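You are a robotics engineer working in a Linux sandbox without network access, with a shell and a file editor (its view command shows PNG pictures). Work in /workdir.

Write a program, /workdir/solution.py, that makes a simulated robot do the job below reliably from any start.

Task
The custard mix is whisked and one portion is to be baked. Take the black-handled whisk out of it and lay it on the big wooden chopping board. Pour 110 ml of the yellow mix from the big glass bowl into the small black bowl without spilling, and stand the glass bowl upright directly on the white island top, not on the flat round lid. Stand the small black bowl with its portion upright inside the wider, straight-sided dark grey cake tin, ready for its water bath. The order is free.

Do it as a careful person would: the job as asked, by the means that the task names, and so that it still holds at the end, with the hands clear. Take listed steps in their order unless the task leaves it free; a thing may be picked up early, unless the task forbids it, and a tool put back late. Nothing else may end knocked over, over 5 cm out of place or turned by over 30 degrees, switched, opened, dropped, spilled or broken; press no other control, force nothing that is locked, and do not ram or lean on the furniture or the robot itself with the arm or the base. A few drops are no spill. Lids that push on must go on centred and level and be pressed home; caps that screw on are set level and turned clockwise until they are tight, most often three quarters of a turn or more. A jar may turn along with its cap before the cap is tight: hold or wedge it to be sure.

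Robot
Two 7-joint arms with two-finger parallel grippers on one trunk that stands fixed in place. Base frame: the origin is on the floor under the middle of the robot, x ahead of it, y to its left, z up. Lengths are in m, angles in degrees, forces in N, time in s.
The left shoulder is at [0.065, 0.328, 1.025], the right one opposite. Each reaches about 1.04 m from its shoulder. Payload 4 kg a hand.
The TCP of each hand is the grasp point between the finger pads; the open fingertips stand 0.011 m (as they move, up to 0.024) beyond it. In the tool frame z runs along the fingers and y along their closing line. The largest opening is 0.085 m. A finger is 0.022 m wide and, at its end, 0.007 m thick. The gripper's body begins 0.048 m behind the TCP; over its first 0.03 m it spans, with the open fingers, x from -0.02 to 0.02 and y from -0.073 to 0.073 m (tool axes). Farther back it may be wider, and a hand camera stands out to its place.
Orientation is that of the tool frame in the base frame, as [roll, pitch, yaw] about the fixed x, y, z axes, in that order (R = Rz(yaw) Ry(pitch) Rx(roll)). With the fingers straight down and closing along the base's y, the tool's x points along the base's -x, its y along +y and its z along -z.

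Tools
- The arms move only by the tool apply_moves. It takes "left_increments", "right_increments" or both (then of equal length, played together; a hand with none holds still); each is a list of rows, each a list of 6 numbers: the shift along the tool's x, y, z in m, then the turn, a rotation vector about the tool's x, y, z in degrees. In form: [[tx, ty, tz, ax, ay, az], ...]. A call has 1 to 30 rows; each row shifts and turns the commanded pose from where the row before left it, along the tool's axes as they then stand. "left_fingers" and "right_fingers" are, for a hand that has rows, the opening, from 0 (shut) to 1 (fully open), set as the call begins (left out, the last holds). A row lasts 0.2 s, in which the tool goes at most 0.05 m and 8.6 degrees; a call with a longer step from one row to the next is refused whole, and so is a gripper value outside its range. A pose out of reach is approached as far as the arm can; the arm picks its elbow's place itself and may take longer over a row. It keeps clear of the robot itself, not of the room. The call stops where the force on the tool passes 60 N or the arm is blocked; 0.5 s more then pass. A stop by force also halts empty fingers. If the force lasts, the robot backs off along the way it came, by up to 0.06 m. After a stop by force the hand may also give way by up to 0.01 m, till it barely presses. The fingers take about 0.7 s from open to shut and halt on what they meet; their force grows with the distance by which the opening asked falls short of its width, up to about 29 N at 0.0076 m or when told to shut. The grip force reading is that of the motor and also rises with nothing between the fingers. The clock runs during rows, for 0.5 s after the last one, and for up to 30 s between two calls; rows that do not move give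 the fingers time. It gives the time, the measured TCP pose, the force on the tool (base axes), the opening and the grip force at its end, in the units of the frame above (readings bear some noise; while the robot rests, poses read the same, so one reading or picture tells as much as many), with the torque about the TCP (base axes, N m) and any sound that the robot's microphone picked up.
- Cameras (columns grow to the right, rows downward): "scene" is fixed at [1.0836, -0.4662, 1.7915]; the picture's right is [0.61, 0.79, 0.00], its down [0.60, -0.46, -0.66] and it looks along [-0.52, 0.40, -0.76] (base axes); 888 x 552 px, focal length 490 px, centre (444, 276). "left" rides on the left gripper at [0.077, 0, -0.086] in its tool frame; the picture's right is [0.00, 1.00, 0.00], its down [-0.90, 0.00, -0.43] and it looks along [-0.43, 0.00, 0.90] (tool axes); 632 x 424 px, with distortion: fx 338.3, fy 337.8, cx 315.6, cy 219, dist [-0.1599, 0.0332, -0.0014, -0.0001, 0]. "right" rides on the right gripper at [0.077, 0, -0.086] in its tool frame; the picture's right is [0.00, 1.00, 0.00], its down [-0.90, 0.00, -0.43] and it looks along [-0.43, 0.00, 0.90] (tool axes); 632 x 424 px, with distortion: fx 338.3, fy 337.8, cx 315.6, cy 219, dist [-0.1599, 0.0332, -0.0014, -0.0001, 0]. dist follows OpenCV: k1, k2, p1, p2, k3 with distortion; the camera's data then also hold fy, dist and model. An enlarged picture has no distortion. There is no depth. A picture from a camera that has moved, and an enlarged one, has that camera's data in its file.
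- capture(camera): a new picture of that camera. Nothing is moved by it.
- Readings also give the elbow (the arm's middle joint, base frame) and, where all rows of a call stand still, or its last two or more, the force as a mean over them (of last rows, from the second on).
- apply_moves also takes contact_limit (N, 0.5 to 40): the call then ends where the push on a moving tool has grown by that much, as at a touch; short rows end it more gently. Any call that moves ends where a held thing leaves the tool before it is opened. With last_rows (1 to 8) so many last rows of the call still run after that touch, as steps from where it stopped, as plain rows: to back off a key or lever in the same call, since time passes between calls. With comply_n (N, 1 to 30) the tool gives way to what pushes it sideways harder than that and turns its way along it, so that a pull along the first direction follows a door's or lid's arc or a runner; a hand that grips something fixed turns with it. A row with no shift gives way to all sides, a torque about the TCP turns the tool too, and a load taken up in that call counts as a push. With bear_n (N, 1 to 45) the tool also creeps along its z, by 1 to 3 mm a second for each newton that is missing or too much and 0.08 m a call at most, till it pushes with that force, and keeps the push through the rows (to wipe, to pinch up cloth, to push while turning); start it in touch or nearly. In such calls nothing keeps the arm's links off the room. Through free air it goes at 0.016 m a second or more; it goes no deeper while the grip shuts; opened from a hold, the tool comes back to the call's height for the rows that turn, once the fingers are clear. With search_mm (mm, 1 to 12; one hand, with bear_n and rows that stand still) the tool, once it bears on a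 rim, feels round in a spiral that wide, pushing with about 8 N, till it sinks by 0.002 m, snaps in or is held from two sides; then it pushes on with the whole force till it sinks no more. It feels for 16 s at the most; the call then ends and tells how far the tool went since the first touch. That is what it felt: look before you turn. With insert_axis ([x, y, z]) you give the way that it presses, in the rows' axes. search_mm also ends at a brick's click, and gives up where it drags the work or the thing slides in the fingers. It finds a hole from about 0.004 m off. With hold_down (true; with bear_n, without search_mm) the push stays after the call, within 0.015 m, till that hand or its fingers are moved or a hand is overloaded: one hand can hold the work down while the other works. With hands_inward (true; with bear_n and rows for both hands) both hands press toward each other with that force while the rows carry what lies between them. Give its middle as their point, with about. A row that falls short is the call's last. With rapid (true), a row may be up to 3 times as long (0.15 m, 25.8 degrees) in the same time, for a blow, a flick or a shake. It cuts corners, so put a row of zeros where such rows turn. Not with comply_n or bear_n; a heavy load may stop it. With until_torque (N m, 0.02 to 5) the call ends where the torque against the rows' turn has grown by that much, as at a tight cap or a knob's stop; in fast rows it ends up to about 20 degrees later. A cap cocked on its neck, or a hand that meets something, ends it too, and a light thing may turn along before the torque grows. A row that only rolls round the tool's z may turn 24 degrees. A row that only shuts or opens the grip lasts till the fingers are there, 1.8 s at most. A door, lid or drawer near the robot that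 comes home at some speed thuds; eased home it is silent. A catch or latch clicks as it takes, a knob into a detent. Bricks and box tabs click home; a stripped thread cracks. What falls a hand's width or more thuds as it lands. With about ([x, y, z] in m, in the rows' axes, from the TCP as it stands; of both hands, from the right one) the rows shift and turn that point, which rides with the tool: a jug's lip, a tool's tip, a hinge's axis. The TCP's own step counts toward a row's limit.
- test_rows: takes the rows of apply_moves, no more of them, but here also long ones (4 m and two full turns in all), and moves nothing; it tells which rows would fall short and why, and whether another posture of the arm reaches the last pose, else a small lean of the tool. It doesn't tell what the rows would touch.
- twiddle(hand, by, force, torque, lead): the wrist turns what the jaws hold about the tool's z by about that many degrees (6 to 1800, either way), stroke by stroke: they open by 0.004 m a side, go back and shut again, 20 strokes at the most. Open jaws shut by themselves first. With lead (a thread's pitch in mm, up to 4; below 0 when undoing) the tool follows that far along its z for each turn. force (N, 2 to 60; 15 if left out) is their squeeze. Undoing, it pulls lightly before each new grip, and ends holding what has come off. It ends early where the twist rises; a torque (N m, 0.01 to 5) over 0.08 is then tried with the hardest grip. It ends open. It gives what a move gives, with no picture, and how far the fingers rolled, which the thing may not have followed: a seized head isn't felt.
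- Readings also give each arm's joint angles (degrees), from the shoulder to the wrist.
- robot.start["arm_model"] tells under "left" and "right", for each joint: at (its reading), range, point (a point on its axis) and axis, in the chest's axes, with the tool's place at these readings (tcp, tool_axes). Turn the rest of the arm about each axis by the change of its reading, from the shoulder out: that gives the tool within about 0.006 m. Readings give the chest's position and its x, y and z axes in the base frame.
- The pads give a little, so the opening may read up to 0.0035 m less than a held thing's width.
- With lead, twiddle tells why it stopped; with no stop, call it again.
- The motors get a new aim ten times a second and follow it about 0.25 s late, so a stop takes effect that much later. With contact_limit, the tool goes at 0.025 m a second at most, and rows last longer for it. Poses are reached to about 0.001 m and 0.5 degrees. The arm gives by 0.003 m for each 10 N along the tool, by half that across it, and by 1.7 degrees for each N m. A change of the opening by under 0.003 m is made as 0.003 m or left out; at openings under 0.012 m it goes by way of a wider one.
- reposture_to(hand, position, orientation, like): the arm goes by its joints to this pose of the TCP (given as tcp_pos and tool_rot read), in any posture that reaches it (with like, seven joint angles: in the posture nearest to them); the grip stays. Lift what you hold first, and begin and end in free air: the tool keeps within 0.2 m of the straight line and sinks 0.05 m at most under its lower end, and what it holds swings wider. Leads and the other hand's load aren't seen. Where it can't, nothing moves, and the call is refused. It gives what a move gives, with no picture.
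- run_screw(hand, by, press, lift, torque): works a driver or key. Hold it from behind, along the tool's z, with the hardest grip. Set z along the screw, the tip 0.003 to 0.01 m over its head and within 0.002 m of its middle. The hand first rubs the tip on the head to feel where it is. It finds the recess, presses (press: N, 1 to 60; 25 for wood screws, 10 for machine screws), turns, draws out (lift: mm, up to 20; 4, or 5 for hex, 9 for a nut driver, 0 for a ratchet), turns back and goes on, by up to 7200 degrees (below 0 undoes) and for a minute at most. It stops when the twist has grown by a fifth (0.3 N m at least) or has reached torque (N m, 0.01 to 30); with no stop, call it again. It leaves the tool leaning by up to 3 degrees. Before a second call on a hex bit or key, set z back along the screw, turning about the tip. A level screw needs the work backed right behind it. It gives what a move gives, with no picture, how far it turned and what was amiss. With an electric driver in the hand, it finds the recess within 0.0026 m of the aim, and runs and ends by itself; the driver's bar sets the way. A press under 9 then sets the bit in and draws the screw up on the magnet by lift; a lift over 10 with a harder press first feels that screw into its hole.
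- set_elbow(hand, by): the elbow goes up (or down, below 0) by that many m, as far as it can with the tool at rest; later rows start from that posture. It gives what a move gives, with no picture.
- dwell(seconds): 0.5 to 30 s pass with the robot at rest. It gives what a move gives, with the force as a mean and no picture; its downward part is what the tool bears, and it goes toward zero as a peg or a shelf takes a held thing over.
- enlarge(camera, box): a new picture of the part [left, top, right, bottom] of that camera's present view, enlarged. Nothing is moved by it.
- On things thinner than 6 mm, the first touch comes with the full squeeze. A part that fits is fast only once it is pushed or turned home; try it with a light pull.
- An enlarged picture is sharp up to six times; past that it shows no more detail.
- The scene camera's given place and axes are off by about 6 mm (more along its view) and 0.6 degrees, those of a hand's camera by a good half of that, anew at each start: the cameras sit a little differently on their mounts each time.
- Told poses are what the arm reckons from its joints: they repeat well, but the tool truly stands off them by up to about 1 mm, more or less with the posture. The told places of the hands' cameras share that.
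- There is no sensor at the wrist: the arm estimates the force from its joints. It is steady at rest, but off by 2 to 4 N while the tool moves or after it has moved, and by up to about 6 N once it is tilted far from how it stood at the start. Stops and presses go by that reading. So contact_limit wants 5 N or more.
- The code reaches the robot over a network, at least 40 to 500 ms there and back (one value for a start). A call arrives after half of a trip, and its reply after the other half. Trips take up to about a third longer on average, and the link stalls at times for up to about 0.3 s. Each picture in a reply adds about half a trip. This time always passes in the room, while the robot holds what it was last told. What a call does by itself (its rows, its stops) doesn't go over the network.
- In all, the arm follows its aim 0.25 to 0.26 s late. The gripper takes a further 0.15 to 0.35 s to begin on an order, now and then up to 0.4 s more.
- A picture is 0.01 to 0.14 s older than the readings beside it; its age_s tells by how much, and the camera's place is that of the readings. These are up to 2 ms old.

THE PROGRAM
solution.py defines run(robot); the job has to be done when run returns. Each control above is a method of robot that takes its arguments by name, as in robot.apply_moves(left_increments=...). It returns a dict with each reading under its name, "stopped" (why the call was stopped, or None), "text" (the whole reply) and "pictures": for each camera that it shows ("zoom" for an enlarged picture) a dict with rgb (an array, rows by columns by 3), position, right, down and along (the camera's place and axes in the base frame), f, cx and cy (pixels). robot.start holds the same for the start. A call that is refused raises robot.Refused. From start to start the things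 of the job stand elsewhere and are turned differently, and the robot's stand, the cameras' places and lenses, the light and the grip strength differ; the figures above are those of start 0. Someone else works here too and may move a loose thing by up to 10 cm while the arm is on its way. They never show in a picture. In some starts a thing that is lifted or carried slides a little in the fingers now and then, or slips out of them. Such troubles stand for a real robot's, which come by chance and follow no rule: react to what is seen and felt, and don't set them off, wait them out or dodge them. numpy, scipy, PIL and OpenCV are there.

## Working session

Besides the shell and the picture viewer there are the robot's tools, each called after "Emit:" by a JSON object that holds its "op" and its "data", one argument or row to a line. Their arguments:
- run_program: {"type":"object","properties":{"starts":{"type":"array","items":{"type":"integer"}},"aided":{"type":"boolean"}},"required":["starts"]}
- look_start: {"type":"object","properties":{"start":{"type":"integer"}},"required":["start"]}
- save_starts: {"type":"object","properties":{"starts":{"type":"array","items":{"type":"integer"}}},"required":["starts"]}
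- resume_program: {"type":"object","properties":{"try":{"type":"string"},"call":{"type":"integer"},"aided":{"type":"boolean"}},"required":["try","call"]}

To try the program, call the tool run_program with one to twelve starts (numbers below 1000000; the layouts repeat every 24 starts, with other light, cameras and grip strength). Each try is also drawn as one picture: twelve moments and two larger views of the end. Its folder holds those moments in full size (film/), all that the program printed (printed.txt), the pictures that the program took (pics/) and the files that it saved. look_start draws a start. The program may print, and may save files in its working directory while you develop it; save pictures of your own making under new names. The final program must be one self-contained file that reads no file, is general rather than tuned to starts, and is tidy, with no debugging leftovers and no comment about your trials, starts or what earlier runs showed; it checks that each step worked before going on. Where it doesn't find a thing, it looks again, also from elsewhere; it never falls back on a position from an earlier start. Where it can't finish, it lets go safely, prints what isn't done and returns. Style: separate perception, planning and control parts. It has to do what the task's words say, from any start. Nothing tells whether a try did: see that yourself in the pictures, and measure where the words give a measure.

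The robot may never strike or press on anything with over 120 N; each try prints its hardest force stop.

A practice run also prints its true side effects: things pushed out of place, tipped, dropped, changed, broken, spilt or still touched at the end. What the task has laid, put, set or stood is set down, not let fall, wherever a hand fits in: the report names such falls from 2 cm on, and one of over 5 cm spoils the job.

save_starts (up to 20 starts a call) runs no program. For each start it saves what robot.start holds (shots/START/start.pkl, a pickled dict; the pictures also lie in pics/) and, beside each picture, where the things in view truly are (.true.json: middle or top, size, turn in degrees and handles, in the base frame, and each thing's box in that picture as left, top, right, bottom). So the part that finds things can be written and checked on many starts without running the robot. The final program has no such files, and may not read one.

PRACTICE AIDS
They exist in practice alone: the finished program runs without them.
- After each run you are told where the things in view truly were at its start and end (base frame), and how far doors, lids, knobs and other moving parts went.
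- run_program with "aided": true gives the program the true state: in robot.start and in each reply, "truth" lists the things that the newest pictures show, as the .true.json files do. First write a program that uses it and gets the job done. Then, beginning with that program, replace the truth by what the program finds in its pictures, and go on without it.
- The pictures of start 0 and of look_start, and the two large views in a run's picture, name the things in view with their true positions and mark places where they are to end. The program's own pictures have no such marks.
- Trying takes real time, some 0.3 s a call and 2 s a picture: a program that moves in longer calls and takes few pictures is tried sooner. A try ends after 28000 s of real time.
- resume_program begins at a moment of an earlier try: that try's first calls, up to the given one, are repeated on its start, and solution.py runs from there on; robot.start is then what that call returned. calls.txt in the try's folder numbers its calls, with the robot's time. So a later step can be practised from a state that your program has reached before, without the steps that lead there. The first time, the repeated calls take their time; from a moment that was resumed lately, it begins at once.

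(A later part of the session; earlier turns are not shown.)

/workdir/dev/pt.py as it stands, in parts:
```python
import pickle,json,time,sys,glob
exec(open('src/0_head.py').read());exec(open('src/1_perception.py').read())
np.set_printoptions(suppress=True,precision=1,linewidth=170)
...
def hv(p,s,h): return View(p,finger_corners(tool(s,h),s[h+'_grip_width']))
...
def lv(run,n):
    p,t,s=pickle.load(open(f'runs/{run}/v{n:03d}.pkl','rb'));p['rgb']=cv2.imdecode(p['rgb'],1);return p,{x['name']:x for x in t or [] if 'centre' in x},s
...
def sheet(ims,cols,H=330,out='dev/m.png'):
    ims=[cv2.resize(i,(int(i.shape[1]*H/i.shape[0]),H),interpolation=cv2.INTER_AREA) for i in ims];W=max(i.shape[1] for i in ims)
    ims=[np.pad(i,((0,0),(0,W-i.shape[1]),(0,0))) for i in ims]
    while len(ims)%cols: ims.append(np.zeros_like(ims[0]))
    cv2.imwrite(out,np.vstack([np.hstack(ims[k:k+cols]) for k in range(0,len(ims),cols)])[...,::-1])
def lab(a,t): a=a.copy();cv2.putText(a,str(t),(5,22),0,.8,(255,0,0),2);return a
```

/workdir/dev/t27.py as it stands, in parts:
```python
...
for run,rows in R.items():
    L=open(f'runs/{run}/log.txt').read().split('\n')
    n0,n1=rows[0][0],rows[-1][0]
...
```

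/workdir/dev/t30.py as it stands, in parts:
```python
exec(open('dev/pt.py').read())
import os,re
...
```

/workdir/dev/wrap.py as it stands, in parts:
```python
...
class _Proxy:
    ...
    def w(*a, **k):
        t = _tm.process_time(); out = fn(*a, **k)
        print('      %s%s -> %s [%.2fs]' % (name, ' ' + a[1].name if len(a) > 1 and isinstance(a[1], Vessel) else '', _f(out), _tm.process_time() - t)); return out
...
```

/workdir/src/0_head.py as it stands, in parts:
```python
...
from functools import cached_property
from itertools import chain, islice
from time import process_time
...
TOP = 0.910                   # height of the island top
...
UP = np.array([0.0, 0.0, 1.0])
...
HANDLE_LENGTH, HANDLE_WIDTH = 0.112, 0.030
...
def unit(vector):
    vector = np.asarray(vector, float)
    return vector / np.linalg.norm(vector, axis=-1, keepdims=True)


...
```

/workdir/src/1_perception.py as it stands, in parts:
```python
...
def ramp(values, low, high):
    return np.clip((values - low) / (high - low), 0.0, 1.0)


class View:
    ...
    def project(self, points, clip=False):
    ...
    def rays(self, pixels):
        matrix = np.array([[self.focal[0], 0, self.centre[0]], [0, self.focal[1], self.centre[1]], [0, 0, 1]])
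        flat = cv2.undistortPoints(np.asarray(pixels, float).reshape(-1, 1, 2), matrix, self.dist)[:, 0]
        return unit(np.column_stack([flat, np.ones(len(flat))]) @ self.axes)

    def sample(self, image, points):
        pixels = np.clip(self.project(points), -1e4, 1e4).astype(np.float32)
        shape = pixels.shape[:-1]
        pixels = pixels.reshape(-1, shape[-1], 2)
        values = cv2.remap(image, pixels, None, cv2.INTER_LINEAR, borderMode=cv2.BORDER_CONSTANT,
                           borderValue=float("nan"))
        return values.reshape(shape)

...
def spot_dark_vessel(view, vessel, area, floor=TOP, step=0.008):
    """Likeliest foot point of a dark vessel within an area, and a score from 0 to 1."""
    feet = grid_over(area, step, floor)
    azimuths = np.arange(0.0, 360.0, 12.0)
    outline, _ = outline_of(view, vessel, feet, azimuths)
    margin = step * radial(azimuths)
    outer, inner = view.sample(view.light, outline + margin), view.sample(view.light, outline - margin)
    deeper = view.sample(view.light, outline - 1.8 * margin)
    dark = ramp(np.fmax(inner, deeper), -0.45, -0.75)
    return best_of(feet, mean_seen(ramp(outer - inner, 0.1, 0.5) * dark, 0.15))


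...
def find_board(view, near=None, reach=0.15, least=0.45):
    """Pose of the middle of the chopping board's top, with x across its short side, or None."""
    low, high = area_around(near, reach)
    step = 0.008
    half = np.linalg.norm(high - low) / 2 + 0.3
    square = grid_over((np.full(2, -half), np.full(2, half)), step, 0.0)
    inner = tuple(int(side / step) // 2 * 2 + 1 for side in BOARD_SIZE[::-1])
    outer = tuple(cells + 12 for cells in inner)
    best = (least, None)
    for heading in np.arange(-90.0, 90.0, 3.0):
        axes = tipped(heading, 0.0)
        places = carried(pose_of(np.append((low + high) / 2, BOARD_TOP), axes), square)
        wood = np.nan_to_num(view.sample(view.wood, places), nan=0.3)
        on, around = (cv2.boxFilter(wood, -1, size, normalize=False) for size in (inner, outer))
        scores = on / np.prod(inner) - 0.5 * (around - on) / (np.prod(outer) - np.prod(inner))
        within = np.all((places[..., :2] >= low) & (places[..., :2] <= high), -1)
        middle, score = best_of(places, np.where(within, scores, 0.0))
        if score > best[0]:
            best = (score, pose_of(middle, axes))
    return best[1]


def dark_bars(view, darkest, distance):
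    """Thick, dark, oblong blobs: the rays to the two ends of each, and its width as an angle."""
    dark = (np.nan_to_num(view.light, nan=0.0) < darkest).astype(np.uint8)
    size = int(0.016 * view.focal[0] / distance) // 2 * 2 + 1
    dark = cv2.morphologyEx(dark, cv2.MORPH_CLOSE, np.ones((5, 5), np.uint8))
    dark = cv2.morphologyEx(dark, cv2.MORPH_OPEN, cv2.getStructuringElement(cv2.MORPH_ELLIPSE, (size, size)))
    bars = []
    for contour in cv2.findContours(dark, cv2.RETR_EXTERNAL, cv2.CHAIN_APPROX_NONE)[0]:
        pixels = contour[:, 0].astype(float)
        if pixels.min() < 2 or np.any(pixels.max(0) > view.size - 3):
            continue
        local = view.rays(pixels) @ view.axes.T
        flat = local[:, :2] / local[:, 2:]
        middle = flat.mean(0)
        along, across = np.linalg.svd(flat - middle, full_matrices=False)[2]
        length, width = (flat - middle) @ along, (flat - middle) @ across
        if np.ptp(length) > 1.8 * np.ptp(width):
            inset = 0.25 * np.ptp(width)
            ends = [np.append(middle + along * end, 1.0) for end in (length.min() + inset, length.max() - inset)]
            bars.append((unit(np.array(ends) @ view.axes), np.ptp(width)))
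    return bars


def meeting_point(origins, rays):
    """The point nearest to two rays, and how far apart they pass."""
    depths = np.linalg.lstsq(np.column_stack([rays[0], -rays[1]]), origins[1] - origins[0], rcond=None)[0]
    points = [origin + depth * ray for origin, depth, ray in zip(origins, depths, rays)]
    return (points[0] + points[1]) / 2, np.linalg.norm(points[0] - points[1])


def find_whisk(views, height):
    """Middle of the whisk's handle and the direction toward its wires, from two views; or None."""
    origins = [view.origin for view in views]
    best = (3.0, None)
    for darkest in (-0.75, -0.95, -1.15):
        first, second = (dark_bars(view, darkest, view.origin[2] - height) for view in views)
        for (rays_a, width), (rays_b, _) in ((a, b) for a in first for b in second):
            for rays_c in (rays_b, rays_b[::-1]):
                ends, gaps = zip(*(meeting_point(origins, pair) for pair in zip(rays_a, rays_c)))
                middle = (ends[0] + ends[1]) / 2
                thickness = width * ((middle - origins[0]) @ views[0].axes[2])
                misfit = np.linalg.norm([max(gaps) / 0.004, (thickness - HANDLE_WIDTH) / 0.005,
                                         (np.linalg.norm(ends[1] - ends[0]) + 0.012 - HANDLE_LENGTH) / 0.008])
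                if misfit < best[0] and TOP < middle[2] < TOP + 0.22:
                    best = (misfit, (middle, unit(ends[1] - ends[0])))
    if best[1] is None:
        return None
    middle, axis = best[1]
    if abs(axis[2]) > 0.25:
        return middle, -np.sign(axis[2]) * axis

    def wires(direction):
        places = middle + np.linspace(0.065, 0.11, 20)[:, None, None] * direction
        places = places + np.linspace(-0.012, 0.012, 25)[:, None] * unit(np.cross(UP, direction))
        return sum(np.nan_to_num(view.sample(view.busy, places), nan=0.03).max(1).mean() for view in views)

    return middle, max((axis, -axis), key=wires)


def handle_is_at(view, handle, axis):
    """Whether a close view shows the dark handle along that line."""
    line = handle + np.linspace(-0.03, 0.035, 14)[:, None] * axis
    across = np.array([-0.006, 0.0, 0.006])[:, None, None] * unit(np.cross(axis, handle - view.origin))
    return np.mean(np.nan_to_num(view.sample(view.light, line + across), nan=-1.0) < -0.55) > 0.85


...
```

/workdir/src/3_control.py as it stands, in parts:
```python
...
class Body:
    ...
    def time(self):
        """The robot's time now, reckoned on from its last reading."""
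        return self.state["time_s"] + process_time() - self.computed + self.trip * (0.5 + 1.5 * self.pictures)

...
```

View /workdir/dev/m.png

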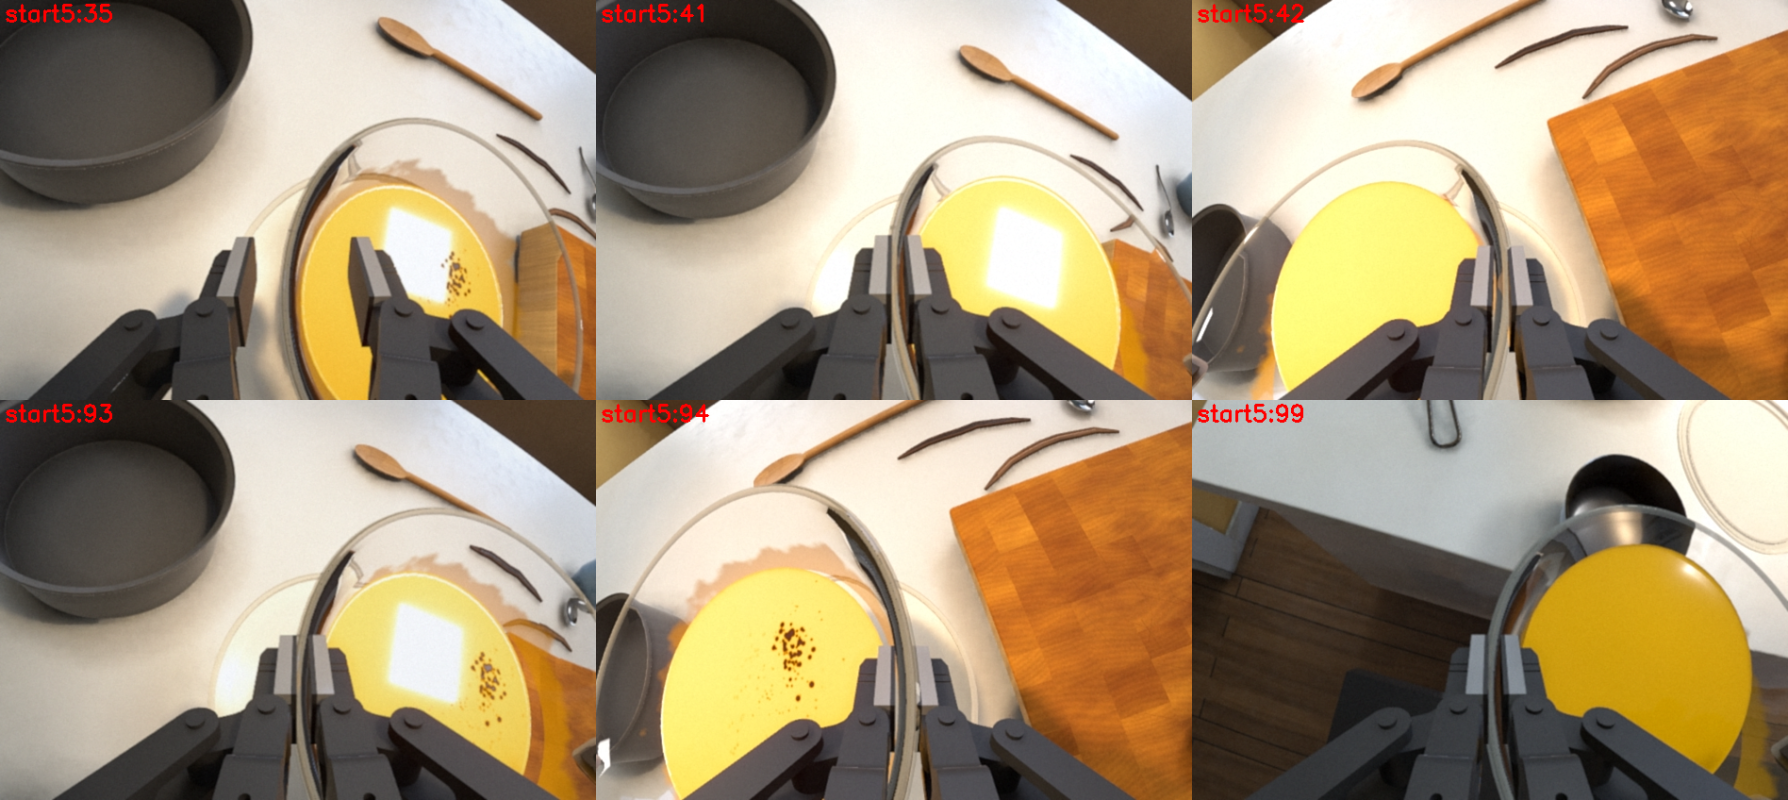

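```bash
cd /workdir; diff <(sed -n '/^def whisk_grip/,/^def lies_on/p;/def take_whisk/,/def move_whisk/p' runs/010_start4/solution.py) <(sed -n '/^def whisk_grip/,/^def lies_on/p;/def take_whisk/,/def move_whisk/p' runs/013_start4/solution.py); for r in runs/010_start* runs/013_start*; do echo "== $r"; grep -A7 "handle_is_at" $r/log.txt | grep "apply\|TRUTH whisk" | head -6 | cut -c1-110; done
```

```text
== runs/010_start0
 13   38.4 apply_ r n6 [0.5144, 0.0168, 1.0375] F[-1, 1, -1] w0.0636 J[28, 40, -22, 54, 14, 89, -34]  
 14   40.9 apply_ r n5 [0.5144, 0.0168, 1.0379] F[-1, 0, 0] w0.0264 J[28, 39, -22, 54, 14, 89, -34]  
      TRUTH whisk [0.572, 0.028, 0.999] 29 [[0.494, 0.013, 1.042]]
 15   45.9 apply_ r n21 [0.5138, 0.0175, 1.1302] F[0, 0, -2] w0.0264 J[34, 17, -18, 80, 29, 60, -48]  
      TRUTH whisk [0.583, 0.031, 1.128] 4 [[0.495, 0.014, 1.123]]
 16   49.4 apply_ r n14 [0.57, -0.3734, 1.13] F[-1, 2, -1] w0.0264 J[-39, 20, -24, 77, -22, 74, 74]  
== runs/010_start1
 13   43.2 apply_ r n6 [0.4641, 0.0168, 1.0378] F[0, 0, -1] w0.0641 J[25, 35, -31, 65, 17, 85, -42]  
 14   45.7 apply_ r n5 [0.464, 0.017, 1.0382] F[0, 0, -1] w0.0263 J[25, 35, -31, 65, 17, 85, -42]  
      TRUTH whisk [0.522, 0.028, 0.999] 29 [[0.444, 0.014, 1.042]]
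 15   50.8 apply_ r n21 [0.463, 0.0164, 1.1321] F[1, 0, -2] w0.0260 J[31, 14, -28, 85, 33, 62, -56]  
      TRUTH whisk [0.532, 0.03, 1.127] 5 [[0.443, 0.014, 1.125]]
 16   53.7 apply_ r n10 [0.5195, -0.2641, 1.1309] F[1, 0, -1] w0.0260 J[22, 16, -8, 81, 35, 84, -93]  
== runs/010_start2
 13   42.2 apply_ r n6 [0.4654, 0.0691, 1.0333] F[0, -1, 1] w0.0641 J[32, 40, -28, 55, 17, 88, -44]  
 14   44.7 apply_ r n5 [0.4653, 0.0689, 1.0334] F[0, -2, 1] w0.0256 J[32, 40, -28, 55, 17, 88, -44]  
      TRUTH whisk [0.521, 0.079, 0.999] 29 [[0.443, 0.065, 1.042]]
 15   49.9 apply_ r n22 [0.4651, 0.0691, 1.1305] F[1, 0, 0] w0.0256 J[40, 19, -24, 79, 37, 65, -61]  
      TRUTH whisk [0.531, 0.08, 1.133] 7 [[0.442, 0.065, 1.125]]
 16   52.6 apply_ r n10 [0.5207, -0.2109, 1.1293] F[0, 0, 1] w0.0256 J[32, 20, -4, 76, 35, 88, -97]  
== runs/010_start3
 13   39.4 apply_ r n6 [0.4204, -0.031, 1.043] F[2, 1, 2] w0.0637 J[15, 27, -39, 78, 17, 81, -43]  
 14   42.0 apply_ r n5 [0.4203, -0.031, 1.043] F[2, 1, 2] w0.0251 J[15, 27, -39, 78, 17, 81, -43]  
      TRUTH whisk [0.472, -0.021, 0.999] 29 [[0.394, -0.036, 1.042]]
 15   46.9 apply_ r n21 [0.4201, -0.0305, 1.1301] F[0, 0, 0] w0.0251 J[18, 5, -39, 95, 29, 60, -54]  
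      TRUTH whisk [0.486, -0.017, 1.12] 6 [[0.398, -0.035, 1.115]]
 16   49.7 apply_ r n10 [0.4813, -0.3159, 1.1294] F[-1, 0, -1] w0.0251 J[6, 8, -21, 92, 35, 78, -89]  
== runs/010_start4
 13   39.4 apply_ r n6 [0.5092, 0.0219, 1.0333] F[-1, -1, -1] w0.0639 J[28, 39, -22, 55, 14, 88, -35]  
 14   41.9 apply_ r n5 [0.5094, 0.0217, 1.0331] F[-1, -1, -1] w0.0260 J[28, 39, -22, 55, 14, 88, -35]  
      TRUTH whisk [0.567, 0.031, 0.998] 29 [[0.489, 0.017, 1.04]]
 15   47.2 apply_ r n22 [0.5087, 0.0221, 1.1296] F[-1, 2, -1] w0.0260 J[36, 16, -18, 82, 31, 58, -51]  
      TRUTH whisk [0.576, 0.034, 1.133] 11 [[0.488, 0.018, 1.124]]
 16   49.9 apply_ r n10 [0.5655, -0.2547, 1.129] F[2, 1, 0] w0.0260 J[29, 20, 2, 75, 33, 81, -86]  
== runs/010_start5
 13   42.7 apply_ r n6 [0.4642, -0.0399, 1.0338] F[0, -2, 0] w0.0639 J[20, 29, -26, 74, 12, 80, -35]  
 14   45.2 apply_ r n5 [0.4641, -0.0397, 1.034] F[-1, -2, 0] w0.0260 J[20, 29, -26, 74, 12, 80, -35]  
      TRUTH whisk [0.52, -0.027, 0.999] 28 [[0.442, -0.044, 1.041]]
 15   50.2 apply_ r n21 [0.4637, -0.0402, 1.1297] F[0, -1, 0] w0.0260 J[25, 6, -25, 94, 28, 55, -50]  
      TRUTH whisk [0.53, -0.026, 1.132] 7 [[0.442, -0.044, 1.124]]
 16   53.8 apply_ r n10 [0.5195, -0.3167, 1.129] F[1, -1, 0] w0.0260 J[17, 12, -8, 87, 35, 78, -88]  
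== runs/010_start6
 13   42.2 apply_ r n6 [0.416, 0.0235, 1.0388] F[2, 0, -1] w0.0644 J[21, 33, -42, 71, 22, 84, -50]  
 14   44.8 apply_ r n5 [0.4164, 0.0233, 1.0395] F[1, 0, -1] w0.0253 J[21, 33, -42, 71, 22, 84, -50]  
      TRUTH whisk [0.468, 0.034, 0.999] 30 [[0.39, 0.017, 1.041]]
 15   50.0 apply_ r n21 [0.4163, 0.0236, 1.1301] F[0, 0, -4] w0.0253 J[26, 12, -40, 89, 37, 65, -64]  
      TRUTH whisk [0.481, 0.037, 1.124] 12 [[0.393, 0.018, 1.116]]
 16   52.9 apply_ r n10 [0.4832, -0.258, 1.1298] F[0, -1, -4] w0.0253 J[16, 12, -20, 88, 37, 83, -96]  
== runs/010_start7
 13   39.5 apply_ r n6 [0.4631, 0.0648, 1.0395] F[0, 1, 2] w0.0637 J[30, 40, -32, 56, 19, 89, -45]  
 14   42.0 apply_ r n5 [0.4629, 0.0649, 1.0398] F[0, 0, 2] w0.0269 J[30, 40, -32, 56, 19, 89, -45]  
      TRUTH whisk [0.522, 0.077, 0.999] 29 [[0.445, 0.061, 1.042]]
 15   47.0 apply_ r n21 [0.4624, 0.0642, 1.1299] F[0, 0, -3] w0.0269 J[37, 19, -27, 79, 36, 66, -60]  
      TRUTH whisk [0.534, 0.078, 1.127] 4 [[0.446, 0.061, 1.122]]
 16   49.8 apply_ r n10 [0.5277, -0.2116, 1.1277] F[0, -1, 0] w0.0269 J[27, 20, -9, 75, 34, 88, -96]  
== runs/013_start0
 13   37.5 apply_ r n6 [0.5142, 0.0171, 1.0374] F[-1, 1, 0] w0.0636 J[28, 39, -21, 54, 13, 89, -34]  
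 14   40.0 apply_ r n5 [0.514, 0.0171, 1.038] F[-2, 1, 0] w0.0264 J[28, 39, -21, 54, 13, 89, -34]  
      TRUTH whisk [0.572, 0.028, 0.999] 29 [[0.494, 0.014, 1.042]]
 15   45.0 apply_ r n21 [0.5132, 0.0174, 1.1308] F[0, 0, -1] w0.0264 J[35, 17, -17, 80, 29, 60, -48]  
      TRUTH whisk [0.583, 0.03, 1.129] 5 [[0.494, 0.014, 1.123]]
 16   48.5 apply_ r n14 [0.5698, -0.3733, 1.1308] F[-1, 2, -2] w0.0259 J[-42, 20, -28, 77, -22, 73, 74]  
== runs/013_start1
 13   40.8 apply_ r n6 [0.4631, 0.0171, 1.0375] F[0, -1, 1] w0.0641 J[25, 34, -31, 65, 17, 84, -42]  
 14   43.4 apply_ r n5 [0.463, 0.0171, 1.0373] F[0, -1, 1] w0.0263 J[25, 34, -31, 65, 17, 84, -42]  
      TRUTH whisk [0.522, 0.028, 0.999] 29 [[0.444, 0.014, 1.042]]
 15   48.5 apply_ r n21 [0.4628, 0.0172, 1.1306] F[0, -2, -2] w0.0263 J[31, 13, -28, 87, 34, 61, -58]  
      TRUTH whisk [0.532, 0.03, 1.131] 7 [[0.444, 0.014, 1.124]]
 16   51.4 apply_ r n10 [0.5196, -0.2639, 1.1308] F[1, -1, -2] w0.0263 J[23, 16, -8, 82, 36, 83, -94]  
== runs/013_start10
 13   37.8 apply_ r n6 [0.5155, 0.0177, 1.0281] F[-1, 0, 0] w0.0637 J[27, 40, -23, 55, 14, 88, -35]  
 14   40.3 apply_ r n5 [0.5154, 0.0177, 1.0284] F[-1, 0, 0] w0.0259 J[27, 40, -23, 55, 14, 88, -35]  
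      TRUTH whisk [0.572, 0.028, 0.999] 29 [[0.494, 0.014, 1.042]]
 15   45.3 apply_ r n22 [0.5163, 0.018, 1.1297] F[0, 0, -1] w0.0259 J[34, 17, -19, 82, 31, 58, -50]  
      TRUTH whisk [0.579, 0.03, 1.138] 7 [[0.491, 0.013, 1.129]]
 16   47.9 apply_ r n10 [0.5685, -0.2697, 1.1286] F[0, 0, -1] w0.0259 J[27, 21, 2, 75, 33, 81, -88]  
== runs/013_start11
 13   37.7 apply_ r n6 [0.4636, 0.0171, 1.033] F[-1, -1, 0] w0.0636 J[26, 34, -28, 65, 16, 84, -41]  
 14   40.1 apply_ r n5 [0.4635, 0.0172, 1.0333] F[-1, -2, 1] w0.0264 J[26, 34, -28, 65, 16, 84, -41]  
      TRUTH whisk [0.522, 0.028, 0.999] 29 [[0.444, 0.013, 1.042]]
 15   45.0 apply_ r n21 [0.4642, 0.0168, 1.1308] F[-2, 0, -2] w0.0264 J[33, 13, -25, 86, 33, 61, -58]  
      TRUTH whisk [0.531, 0.029, 1.134] 6 [[0.443, 0.013, 1.127]]
 16   47.7 apply_ r n10 [0.5169, -0.2682, 1.1299] F[-1, 0, -1] w0.0264 J[25, 15, -6, 83, 35, 82, -93]  
== runs/013_start2
 13   38.9 apply_ r n6 [0.4655, 0.0689, 1.0327] F[0, 0, 0] w0.0641 J[32, 40, -28, 56, 18, 88, -44]  
 14   41.4 apply_ r n5 [0.4652, 0.069, 1.0332] F[0, 0, 0] w0.0256 J[32, 40, -28, 56, 18, 88, -44]  
      TRUTH whisk [0.521, 0.079, 0.999] 29 [[0.443, 0.065, 1.042]]
 15   46.5 apply_ r n21 [0.4652, 0.0692, 1.1292] F[0, 1, 1] w0.0256 J[41, 19, -23, 79, 36, 65, -61]  
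      TRUTH whisk [0.531, 0.08, 1.131] 8 [[0.442, 0.065, 1.124]]
 16   49.3 apply_ r n10 [0.52, -0.2116, 1.1283] F[-2, 0, 0] w0.0256 J[33, 20, -3, 76, 34, 87, -97]  
== runs/013_start3
 13   38.3 apply_ r n6 [0.4202, -0.0313, 1.0421] F[2, 0, 0] w0.0637 J[15, 27, -40, 78, 17, 81, -43]  
 14   40.6 apply_ r n5 [0.4201, -0.0314, 1.0423] F[2, 0, 0] w0.0257 J[15, 27, -40, 78, 17, 81, -43]  
      TRUTH whisk [0.472, -0.021, 0.999] 29 [[0.394, -0.037, 1.042]]
 15   45.5 apply_ r n21 [0.4199, -0.0316, 1.1299] F[1, -1, 1] w0.0257 J[17, 5, -39, 95, 29, 60, -55]  
      TRUTH whisk [0.486, -0.019, 1.121] 5 [[0.398, -0.036, 1.116]]
 16   48.2 apply_ r n10 [0.48, -0.316, 1.13] F[0, -1, 0] w0.0257 J[6, 8, -21, 92, 35, 78, -89]  
== runs/013_start4
 13   40.2 apply_ r n6 [0.5085, 0.0206, 1.0333] F[-2, 0, 0] w0.0639 J[28, 39, -22, 56, 14, 87, -35]  
 14   42.7 apply_ r n5 [0.5084, 0.0206, 1.0335] F[-2, -1, 0] w0.0264 J[28, 39, -22, 56, 14, 87, -35]  
      TRUTH whisk [0.568, 0.029, 0.998] 29 [[0.49, 0.017, 1.04]]
 15   44.7 apply_ r n22 [0.5078, 0.0205, 1.0917] F[0, 1, 0] w0.0000 J[31, 24, -20, 73, 21, 69, -42] ['stopped 
      TRUTH whisk [0.509, 0.019, 1.008] 34 [[0.435, 0.006, 0.959]]
 16   46.6 apply_ r n6 [0.4049, -0.0702, 1.1493] F[-2, 2, -1] w0.0000 J[25, -3, -21, 98, 16, 59, -35]  
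== runs/013_start5
 13   40.8 apply_ r n6 [0.4623, -0.0383, 1.0341] F[-1, 0, 0] w0.0645 J[21, 29, -25, 73, 12, 80, -35]  
 14   43.4 apply_ r n5 [0.4622, -0.0382, 1.0346] F[-1, 0, 0] w0.0267 J[21, 29, -25, 73, 12, 80, -35]  
      TRUTH whisk [0.521, -0.024, 0.999] 28 [[0.444, -0.041, 1.042]]
 15   48.3 apply_ r n21 [0.4619, -0.0383, 1.1288] F[0, -2, 0] w0.0267 J[26, 7, -24, 93, 27, 57, -49]  
      TRUTH whisk [0.531, -0.022, 1.132] 6 [[0.443, -0.042, 1.125]]
 16   51.1 apply_ r n10 [0.5186, -0.3241, 1.1285] F[0, 0, 0] w0.0264 J[17, 12, -6, 86, 34, 78, -87]  
== runs/013_start6
 13   39.1 apply_ r n6 [0.4173, 0.0215, 1.0395] F[1, -1, -2] w0.0637 J[21, 33, -42, 71, 22, 84, -49]  
 14   41.8 apply_ r n5 [0.4171, 0.0217, 1.0396] F[1, 0, -1] w0.0253 J[21, 33, -42, 71, 21, 84, -49]  
      TRUTH whisk [0.47, 0.032, 0.999] 29 [[0.392, 0.016, 1.041]]
 15   46.8 apply_ r n21 [0.4168, 0.0216, 1.1301] F[1, -2, -3] w0.0253 J[26, 12, -40, 89, 36, 65, -63]  
      TRUTH whisk [0.481, 0.035, 1.12] 9 [[0.393, 0.017, 1.121]]
 16   49.6 apply_ r n10 [0.4826, -0.2593, 1.1303] F[1, -1, -3] w0.0253 J[12, 12, -24, 87, 36, 84, -95]  
== runs/013_start7
 13   37.3 apply_ r n6 [0.4633, 0.0652, 1.0393] F[2, -1, 1] w0.0637 J[30, 40, -32, 56, 19, 89, -45]  
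 14   39.7 apply_ r n5 [0.4631, 0.0654, 1.0398] F[1, -1, 1] w0.0269 J[30, 40, -32, 56, 19, 89, -45]  
      TRUTH whisk [0.522, 0.077, 0.999] 29 [[0.445, 0.062, 1.042]]
 15   44.6 apply_ r n21 [0.4631, 0.0646, 1.1299] F[0, -1, -1] w0.0269 J[37, 19, -27, 78, 35, 66, -60]  
      TRUTH whisk [0.534, 0.079, 1.127] 4 [[0.446, 0.061, 1.122]]
 16   47.3 apply_ r n10 [0.5177, -0.2135, 1.1275] F[1, 2, -1] w0.0269 J[27, 18, -10, 78, 34, 86, -95]  
== runs/013_start8
 13   34.8 apply_ r n6 [0.4116, 0.0171, 1.0384] F[-2, 1, 1] w0.0640 J[20, 32, -42, 73, 21, 83, -50]  
 14   37.0 apply_ r n5 [0.4116, 0.0171, 1.0383] F[-2, 1, 1] w0.0267 J[20, 32, -42, 73, 21, 83, -50]  
      TRUTH whisk [0.472, 0.028, 0.999] 29 [[0.394, 0.014, 1.042]]
 15   38.7 apply_ r n22 [0.4112, 0.0171, 1.0934] F[-2, 1, 0] w0.0000 J[23, 18, -41, 85, 29, 70, -58] ['stopped
      TRUTH whisk [0.424, 0.018, 1.006] 38 [[0.353, 0.003, 0.953]]
 16   40.5 apply_ r n6 [0.3109, -0.08, 1.1501] F[-2, 1, 2] w0.0000 J[13, -15, -34, 105, 6, 61, -30]  
== runs/013_start9
 13   40.8 apply_ r n6 [0.5172, 0.016, 1.0364] F[0, 0, 3] w0.0640 J[28, 40, -21, 53, 13, 89, -34]  
 14   43.4 apply_ r n5 [0.5171, 0.0161, 1.0368] F[0, 0, 4] w0.0260 J[28, 40, -21, 53, 13, 89, -34]  
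      TRUTH whisk [0.572, 0.027, 0.999] 29 [[0.495, 0.011, 1.042]]
 15   48.3 apply_ r n21 [0.5162, 0.0161, 1.1299] F[1, -1, -2] w0.0260 J[34, 18, -18, 80, 29, 60, -49]  
      TRUTH whisk [0.583, 0.029, 1.128] 5 [[0.495, 0.012, 1.122]]
 16   51.9 apply_ r n14 [0.5681, -0.3751, 1.1298] F[0, 0, -1] w0.0260 J[-40, 20, -25, 78, -22, 73, 74]  
```

```bash
cd /workdir; python3 - <<'E'
import re
s=open('src/1_perception.py').read()
a=s.index('def dark_bars'); b=s.index('def handle_is_at')
new='''def dark_bars(view, darkest, distance):
    """Dark, oblong blobs about as thick as the handle: the rays to the two ends of each, and its width as an angle."""
    def thicker_than(mask, width):
        size = int(width * view.focal[0] / distance) // 2 * 2 + 1
        return cv2.morphologyEx(mask, cv2.MORPH_OPEN, cv2.getStructuringElement(cv2.MORPH_ELLIPSE, (size, size)))

    dark = (np.nan_to_num(view.light, nan=-9.0) < darkest).astype(np.uint8)
    dark = cv2.morphologyEx(dark, cv2.MORPH_CLOSE, np.ones((5, 5), np.uint8))
    slim = thicker_than(dark & ~thicker_than(dark, 0.06) & ~view.hidden, 0.016)
    bars = []
    for contour in cv2.findContours(slim, cv2.RETR_EXTERNAL, cv2.CHAIN_APPROX_NONE)[0]:
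        pixels = contour[:, 0].astype(float)
        if pixels.min() < 2 or np.any(pixels.max(0) > view.size - 3):
            continue
        local = view.rays(pixels) @ view.axes.T
        flat = local[:, :2] / local[:, 2:]
        middle = flat.mean(0)
        along, across = np.linalg.svd(flat - middle, full_matrices=False)[2]
        length, width = (flat - middle) @ along, (flat - middle) @ across
        if np.ptp(length) > 1.8 * np.ptp(width):
            inset = 0.25 * np.ptp(width)
            ends = [np.append(middle + along * end, 1.0) for end in (length.min() + inset, length.max() - inset)]
            bars.append((unit(np.array(ends) @ view.axes), np.ptp(width)))
    return bars


def meeting_point(origins, rays):
    """The point nearest to two rays, and how far apart they pass."""
    depths = np.linalg.lstsq(np.column_stack([rays[0], -rays[1]]), origins[1] - origins[0], rcond=None)[0]
    points = [origin + depth * ray for origin, depth, ray in zip(origins, depths, rays)]
    return (points[0] + points[1]) / 2, np.linalg.norm(points[0] - points[1])


def wires_beyond(views, front, axis):
    """Share of the stretch beyond a handle's front end along which the pictures show thin lines."""
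    places = front + np.linspace(0.015, 0.085, 24)[:, None, None] * axis
    places = places + np.linspace(-0.012, 0.012, 25)[:, None] * unit(np.cross(UP, axis))
    return np.mean([ramp(np.nan_to_num(view.sample(view.busy, places), nan=0.03).max(1), 0.02, 0.06)
                    for view in views])


def find_whisk(views, height):
    """Middle of the whisk's handle and the direction toward its wires, from two views; or None.

    The rear of the handle may be lost against something dark, so it is reckoned from the front.
    """
    origins = [view.origin for view in views]
    full = HANDLE_LENGTH - 0.012
    best = (3.0, None)
    for darkest in (-0.75, -0.95, -1.15):
        bars = [dark_bars(view, darkest, view.origin[2] - height) for view in views]
        for (rays_a, width), (rays_b, _), order_a, order_b in product(*bars, (1, -1), (1, -1)):
            (rear, rear_gap), (front, front_gap) = (meeting_point(origins, pair)
                                                    for pair in zip(rays_a[::order_a], rays_b[::order_b]))
            length, axis = np.linalg.norm(front - rear), unit(front - rear)
            handle = front - axis * full / 2
            thickness = width * ((handle - origins[0]) @ views[0].axes[2])
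            misfit = np.linalg.norm([front_gap / 0.004, rear_gap / 0.012, (thickness - HANDLE_WIDTH) / 0.005,
                                     (length - full) / (0.008 if length > full else 0.022)])
            if misfit < best[0] and TOP < handle[2] < TOP + 0.2 and TOP < (handle + 0.17 * axis)[2] < TOP + 0.18:
                misfit = np.hypot(misfit, (1.0 - wires_beyond(views, front, axis)) / 0.2)
                best = min(best, (misfit, (handle, axis)), key=lambda candidate: candidate[0])
    return best[1]


'''
open('src/1_perception.py','w').write(s[:a]+new+s[b:])
s=open('src/0_head.py').read()
s=s.replace('from itertools import chain, islice','from itertools import chain, islice, product')
open('src/0_head.py','w').write(s)
E
cat > dev/t31.py <<'E'
exec(open('dev/pt.py').read())
import re
src=open('src/1_perception.py').read()
exec(src[src.index('def find_whisk'):src.index('def handle_is_at')].replace('return best[1]','return best'))
for run in sys.argv[1:]:
    L=open(f'runs/{run}/log.txt').read().split('\n'); caps=[]; th=None
    for l in L:
        m=re.match(r'\s*(\d+)\s+capture (left|right)',l)
        if m: caps.append((int(m[1]),m[2]))
        m=re.match(r'\s*TRUTH whisk (\[.*?\]) \S+ \[(\[.*\])\]',l)
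        if m: tc,th=np.array(eval(m[1])),np.array(eval(m[2]))
        if 'find_whisk' in l:
            vs=[]
            for n,h in caps[-2:]:
                p,t,s=lv(run,n); vs.append(hv(p,s,h))
            t0=time.process_time(); mis,w=find_whisk(vs,float(np.clip(th[2],TOP+.06,TOP+.10))); dt=time.process_time()-t0
            seen=all(0<v.project(th)[0]<632 and 0<v.project(th)[1]<424 for v in vs)
            if w is None:
                if seen: print(run,caps[-1][0],'NONE',[v.project(th) for v in vs])
            else: print(run,caps[-1][0],'mis %.1f'%mis,'err',(w[0]-th)*1e3,'ang %.0f'%np.degrees(np.arccos(np.clip(w[1]@unit(tc-th),-1,1))),'wires %.2f / %.2f'%(wires_beyond(vs,w[0]+.05*w[1],w[1]),wires_beyond(vs,w[0]-.05*w[1],-w[1])),'%.2fs'%dt)
E
python3 dev/t31.py $(cd runs; ls -d 013_* 010_*)
```

```text
010_start0 10 mis 0.7 err [ 2.1  0.2 -0.1] ang 0 wires 1.00 / 0.26 0.65s
010_start0 25 mis 1.6 err [-0.3  2.6 -5.3] ang 7 wires 1.00 / 0.12 0.33s
010_start1 10 mis 0.8 err [ 3.1  1.7 -1. ] ang 0 wires 0.97 / 0.23 0.37s
010_start1 25 mis 1.5 err [-3.6  1.1  0.1] ang 1 wires 1.00 / 0.08 0.32s
010_start2 10 mis 0.6 err [ 4.   2.8 -3.1] ang 1 wires 0.99 / 0.23 0.39s
010_start2 25 mis 1.7 err [ 0.4  0.4 -3.7] ang 1 wires 1.00 / 0.08 0.44s
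010_start3 10 mis 0.8 err [9.  2.9 5.6] ang 1 wires 1.00 / 0.21 0.43s
010_start3 25 mis 1.7 err [ 6.  -1.8  3. ] ang 0 wires 1.00 / 0.06 0.33s
010_start4 10 mis 0.4 err [-2.  4. -3.] ang 1 wires 1.00 / 0.25 0.45s
010_start4 25 mis 1.5 err [-6.   2.9 -3.2] ang 2 wires 1.00 / 0.12 0.37s
010_start5 10 mis 0.4 err [ 1.8 -5.9 -3. ] ang 0 wires 1.00 / 0.25 0.38s
010_start5 25 mis 1.5 err [-4.9 -6.7 -0.7] ang 3 wires 1.00 / 0.11 0.31s
010_start6 10 mis 0.8 err [6.5 6.3 1.6] ang 1 wires 1.00 / 0.31 0.39s
010_start6 25 mis 2.0 err [2.6 3.4 1.9] ang 1 wires 1.00 / 0.08 0.54s
010_start7 10 mis 0.8 err [ 2.3 -1.6  2.5] ang 1 wires 1.00 / 0.24 0.40s
010_start7 25 mis 1.4 err [-4.1 -3.6  2.8] ang 1 wires 1.00 / 0.09 0.56s
013_start0 10 mis 0.4 err [2.6 0.3 0.5] ang 0 wires 1.00 / 0.26 0.67s
013_start0 25 mis 1.7 err [-0.8  2.3 -4.8] ang 7 wires 1.00 / 0.12 0.32s
013_start1 10 mis 0.5 err [ 1.4  1.5 -0.3] ang 1 wires 0.97 / 0.21 0.37s
013_start1 25 mis 1.5 err [-3.   1.   0.4] ang 2 wires 1.00 / 0.06 0.32s
013_start10 10 mis 2.4 err [-0.6  0.7 -5.7] ang 2 wires 1.00 / 0.21 0.39s
013_start10 25 mis 1.9 err [-1.9 -0.6 -5.2] ang 2 wires 1.00 / 0.13 0.32s
013_start11 10 mis 0.6 err [ 3.   0.9 -4.4] ang 1 wires 1.00 / 0.25 0.39s
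013_start11 25 mis 1.1 err [-109.6 -201.   -63.7] ang 146 wires 0.81 / 0.71 0.31s
013_start2 10 mis 0.6 err [ 4.3  2.9 -3.7] ang 1 wires 0.98 / 0.23 0.38s
013_start2 25 mis 1.6 err [-1.1  1.1 -1.7] ang 1 wires 1.00 / 0.11 0.31s
013_start3 10 mis 0.9 err [9.6 3.  4.6] ang 1 wires 1.00 / 0.23 0.38s
013_start3 25 mis 1.7 err [ 5.6 -2.1  3.2] ang 1 wires 1.00 / 0.06 0.32s
013_start4 10 mis 0.5 err [-2.2  3.9 -3.3] ang 1 wires 1.00 / 0.27 0.38s
013_start4 19 NONE [array([246.9, 234.9]), array([358. , 273.9])]
013_start4 23 NONE [array([279.6, 240.4]), array([389.2, 285.8])]
013_start4 27 NONE [array([379.3, 368.5]), array([478. , 413.3])]
013_start4 31 NONE [array([135.7, 301.7]), array([237.3, 318.8])]
013_start4 55 NONE [array([121.2, 376.1]), array([216.5, 392.4])]
013_start4 59 NONE [array([185.5, 214.3]), array([295.3, 240.4])]
013_start5 10 mis 0.4 err [ 1.2 -5.9 -2.4] ang 0 wires 1.00 / 0.25 0.44s
013_start5 25 mis 1.2 err [-5.3 -7.1 -1.8] ang 3 wires 1.00 / 0.11 0.34s
013_start6 10 mis 1.2 err [7.2 6.2 1.1] ang 0 wires 1.00 / 0.31 0.44s
013_start6 25 mis 1.9 err [2.2 3.8 2.7] ang 1 wires 1.00 / 0.08 0.40s
013_start7 10 mis 0.7 err [ 2.2 -1.6  2.8] ang 1 wires 0.99 / 0.24 0.49s
013_start7 25 mis 1.5 err [-3.1 -3.8  2.4] ang 2 wires 1.00 / 0.14 0.32s
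013_start8 10 mis 1.3 err [0.8 1.2 1.9] ang 2 wires 1.00 / 0.27 0.39s
013_start8 19 NONE [array([244. , 227.2]), array([355.2, 273.5])]
013_start8 23 NONE [array([272.8, 216. ]), array([381.3, 268.5])]
013_start8 27 NONE [array([369.3, 353. ]), array([467.6, 402.7])]
013_start8 31 NONE [array([126.4, 275.3]), array([229.1, 292.7])]
013_start8 59 NONE [array([164.1, 308.5]), array([267. , 337.6])]
013_start9 10 mis 0.9 err [ 6.6  0.  -1.1] ang 0 wires 1.00 / 0.25 0.58s
013_start9 25 mis 1.9 err [-0.2  0.5 -4. ] ang 7 wires 1.00 / 0.15 0.50s
```

```bash
cd /workdir; cat > dev/t32.py <<'E'
exec(open('dev/pt.py').read())
ims=[]
for a in sys.argv[2:]:
    run,n=a.split(':'); p,t,s=lv(run,int(n)); v=hv(p,s,'right'); im=p['rgb'].copy(); distance=v.origin[2]-.97
    def thicker_than(mask, width):
        size = int(width * v.focal[0] / distance) // 2 * 2 + 1
        return cv2.morphologyEx(mask, cv2.MORPH_OPEN, cv2.getStructuringElement(cv2.MORPH_ELLIPSE, (size, size)))
    dark = (np.nan_to_num(v.light, nan=-9.0) < float(sys.argv[1])).astype(np.uint8)
    dark = cv2.morphologyEx(dark, cv2.MORPH_CLOSE, np.ones((5, 5), np.uint8))
    slim = thicker_than(dark & ~thicker_than(dark, 0.06) & ~v.hidden, 0.016)
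    im[dark>0,2]=200; im[slim>0,0]=255; im[v.hidden>0,1]=150
    ims.append(lab(im,a[4:]))
sheet(ims,3,400)
E
python3 dev/t32.py -0.95 013_start4:17 013_start4:19 013_start4:57 013_start4:59 013_start11:23 013_start11:25
```

```text
(no output)
```

View /workdir/dev/m.png

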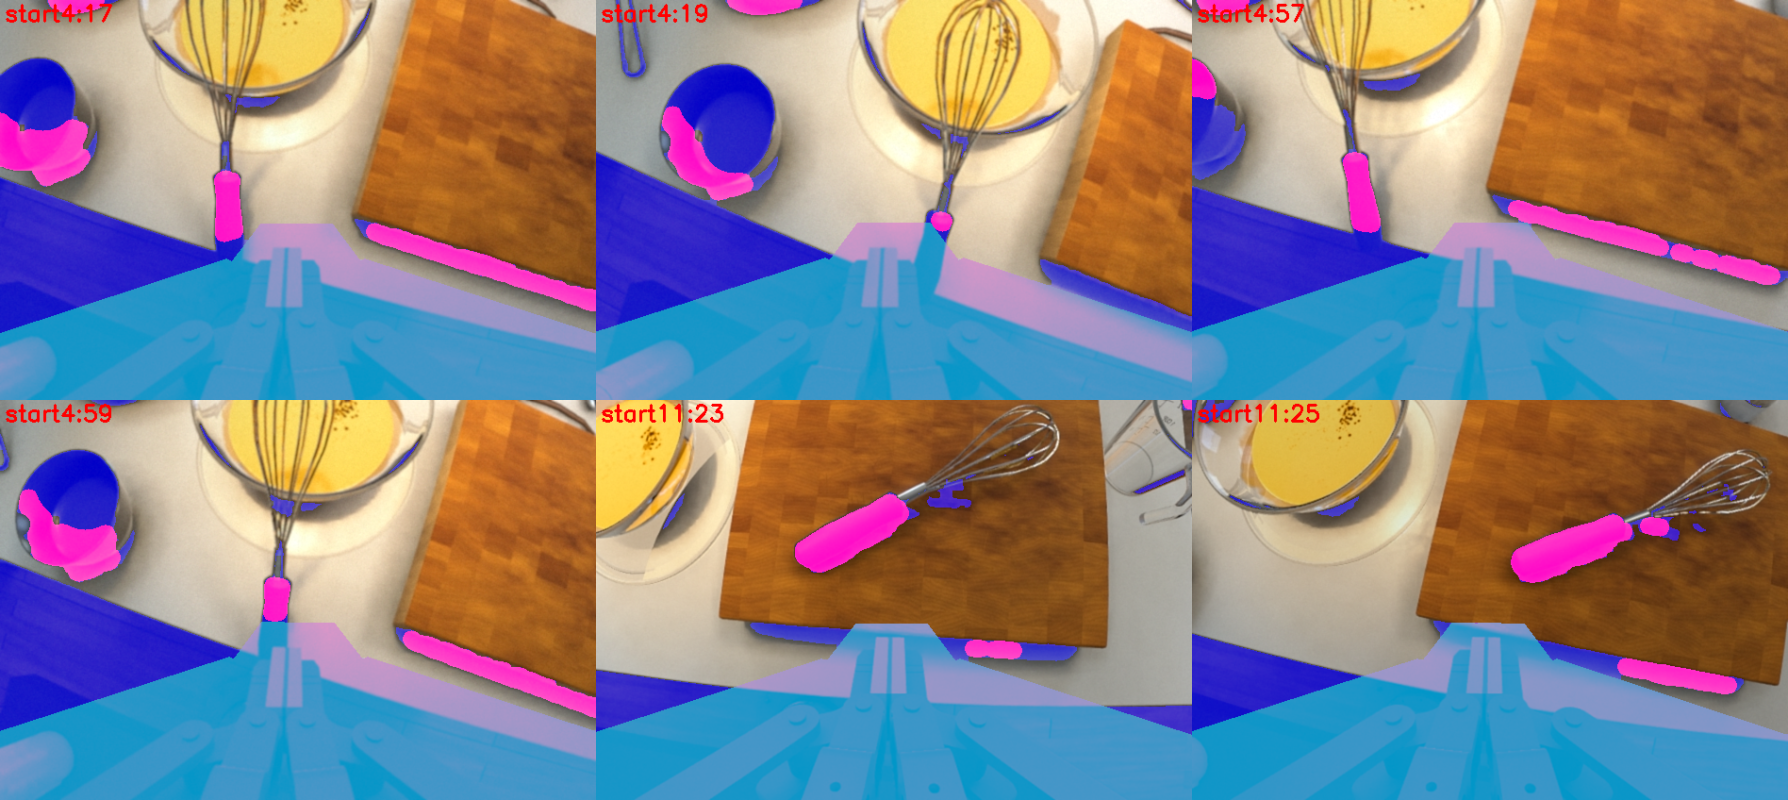

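```bash
cd /workdir; python3 - <<'E'
s=open('src/1_perception.py').read()
a=s.index('def wires_beyond'); b=s.index('def find_whisk')
new='''def wires_beyond(views, front, axis):
    """Share of the fan beyond a handle's front end that the pictures show full of thin lines."""
    spread = axis + np.linspace(-0.2, 0.2, 21)[:, None] * unit(np.cross(UP, axis))
    fan = front + np.linspace(0.025, 0.085, 20)[:, None, None] * spread
    return np.mean([np.nan_to_num(ramp(view.sample(view.busy, fan), 0.012, 0.03), nan=0.5) for view in views])


'''
open('src/1_perception.py','w').write(s[:a]+new+s[b:])
E
python3 dev/t31.py $(cd runs; ls -d 013_* 010_*) | grep -v NONE | awk '{print}' | cut -c1-100
```

```text
010_start0 10 mis 0.9 err [ 2.1  0.2 -0.1] ang 0 wires 0.89 / 0.39 0.38s
010_start0 25 mis 1.7 err [-0.3  2.6 -5.3] ang 7 wires 0.90 / 0.12 0.31s
010_start1 10 mis 1.5 err [ 3.1  1.7 -1. ] ang 0 wires 0.74 / 0.27 0.37s
010_start1 25 mis 1.6 err [-3.6  1.1  0.1] ang 1 wires 0.90 / 0.05 0.32s
010_start2 10 mis 1.3 err [ 5.1  2.9 -3.3] ang 1 wires 0.78 / 0.34 0.38s
010_start2 25 mis 1.8 err [ 0.4  0.4 -3.7] ang 1 wires 0.87 / 0.05 0.31s
010_start3 10 mis 0.9 err [9.  2.9 5.6] ang 1 wires 0.90 / 0.35 0.39s
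010_start3 25 mis 1.8 err [ 6.  -1.8  3. ] ang 0 wires 0.88 / 0.07 0.34s
010_start4 10 mis 1.1 err [-2.  4. -3.] ang 1 wires 0.79 / 0.40 0.41s
010_start4 25 mis 1.7 err [-6.   2.9 -3.2] ang 2 wires 0.87 / 0.11 0.41s
010_start5 10 mis 0.8 err [ 1.8 -5.9 -3. ] ang 0 wires 0.86 / 0.41 0.56s
010_start5 25 mis 1.6 err [-4.9 -6.7 -0.7] ang 3 wires 0.91 / 0.06 0.34s
010_start6 10 mis 1.2 err [6.5 6.3 1.6] ang 1 wires 0.81 / 0.32 0.39s
010_start6 25 mis 2.1 err [2.6 3.4 1.9] ang 1 wires 0.86 / 0.08 0.32s
010_start7 10 mis 1.1 err [ 2.3 -1.6  2.5] ang 1 wires 0.84 / 0.33 0.48s
010_start7 25 mis 1.5 err [-4.1 -3.6  2.8] ang 1 wires 0.86 / 0.08 0.32s
013_start0 10 mis 0.6 err [2.6 0.3 0.5] ang 0 wires 0.91 / 0.39 0.37s
013_start0 25 mis 1.7 err [-0.8  2.3 -4.8] ang 7 wires 0.90 / 0.11 0.32s
013_start1 10 mis 1.2 err [ 1.4  1.5 -0.3] ang 1 wires 0.77 / 0.27 0.38s
013_start1 25 mis 1.6 err [-3.   1.   0.4] ang 2 wires 0.87 / 0.05 0.35s
013_start10 10 mis 2.6 err [-0.6  0.7 -5.7] ang 2 wires 0.79 / 0.28 0.39s
013_start10 25 mis 1.9 err [-1.9 -0.6 -5.2] ang 2 wires 0.91 / 0.09 0.34s
013_start11 10 mis 1.0 err [ 3.   0.9 -4.4] ang 1 wires 0.84 / 0.33 0.38s
013_start11 25 mis 1.6 err [-109.6 -201.   -63.7] ang 146 wires 0.71 / 0.05 0.33s
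013_start2 10 mis 1.4 err [ 4.3  2.9 -3.7] ang 1 wires 0.74 / 0.34 0.38s
013_start2 25 mis 1.8 err [-1.1  1.1 -1.7] ang 1 wires 0.87 / 0.07 0.31s
013_start3 10 mis 1.0 err [9.6 3.  4.6] ang 1 wires 0.91 / 0.33 0.43s
013_start3 25 mis 1.8 err [ 5.6 -2.1  3.2] ang 1 wires 0.86 / 0.06 0.32s
013_start4 10 mis 1.3 err [-2.2  3.9 -3.3] ang 1 wires 0.76 / 0.40 0.37s
013_start5 10 mis 0.8 err [ 1.2 -5.9 -2.4] ang 0 wires 0.85 / 0.41 0.37s
013_start5 25 mis 1.3 err [-5.3 -7.1 -1.8] ang 3 wires 0.92 / 0.10 0.32s
013_start6 10 mis 1.6 err [7.2 6.2 1.1] ang 0 wires 0.77 / 0.32 0.37s
013_start6 25 mis 2.0 err [2.2 3.8 2.7] ang 1 wires 0.83 / 0.07 0.32s
013_start7 10 mis 1.0 err [ 2.2 -1.6  2.8] ang 1 wires 0.84 / 0.34 0.38s
013_start7 25 mis 1.6 err [-3.1 -3.8  2.4] ang 2 wires 0.91 / 0.11 0.31s
013_start8 10 mis 1.6 err [0.8 1.2 1.9] ang 2 wires 0.79 / 0.29 0.37s
013_start9 10 mis 1.1 err [ 6.6  0.  -1.1] ang 0 wires 0.90 / 0.26 0.36s
013_start9 25 mis 1.9 err [-0.2  0.5 -4. ] ang 7 wires 0.90 / 0.14 0.31s
```

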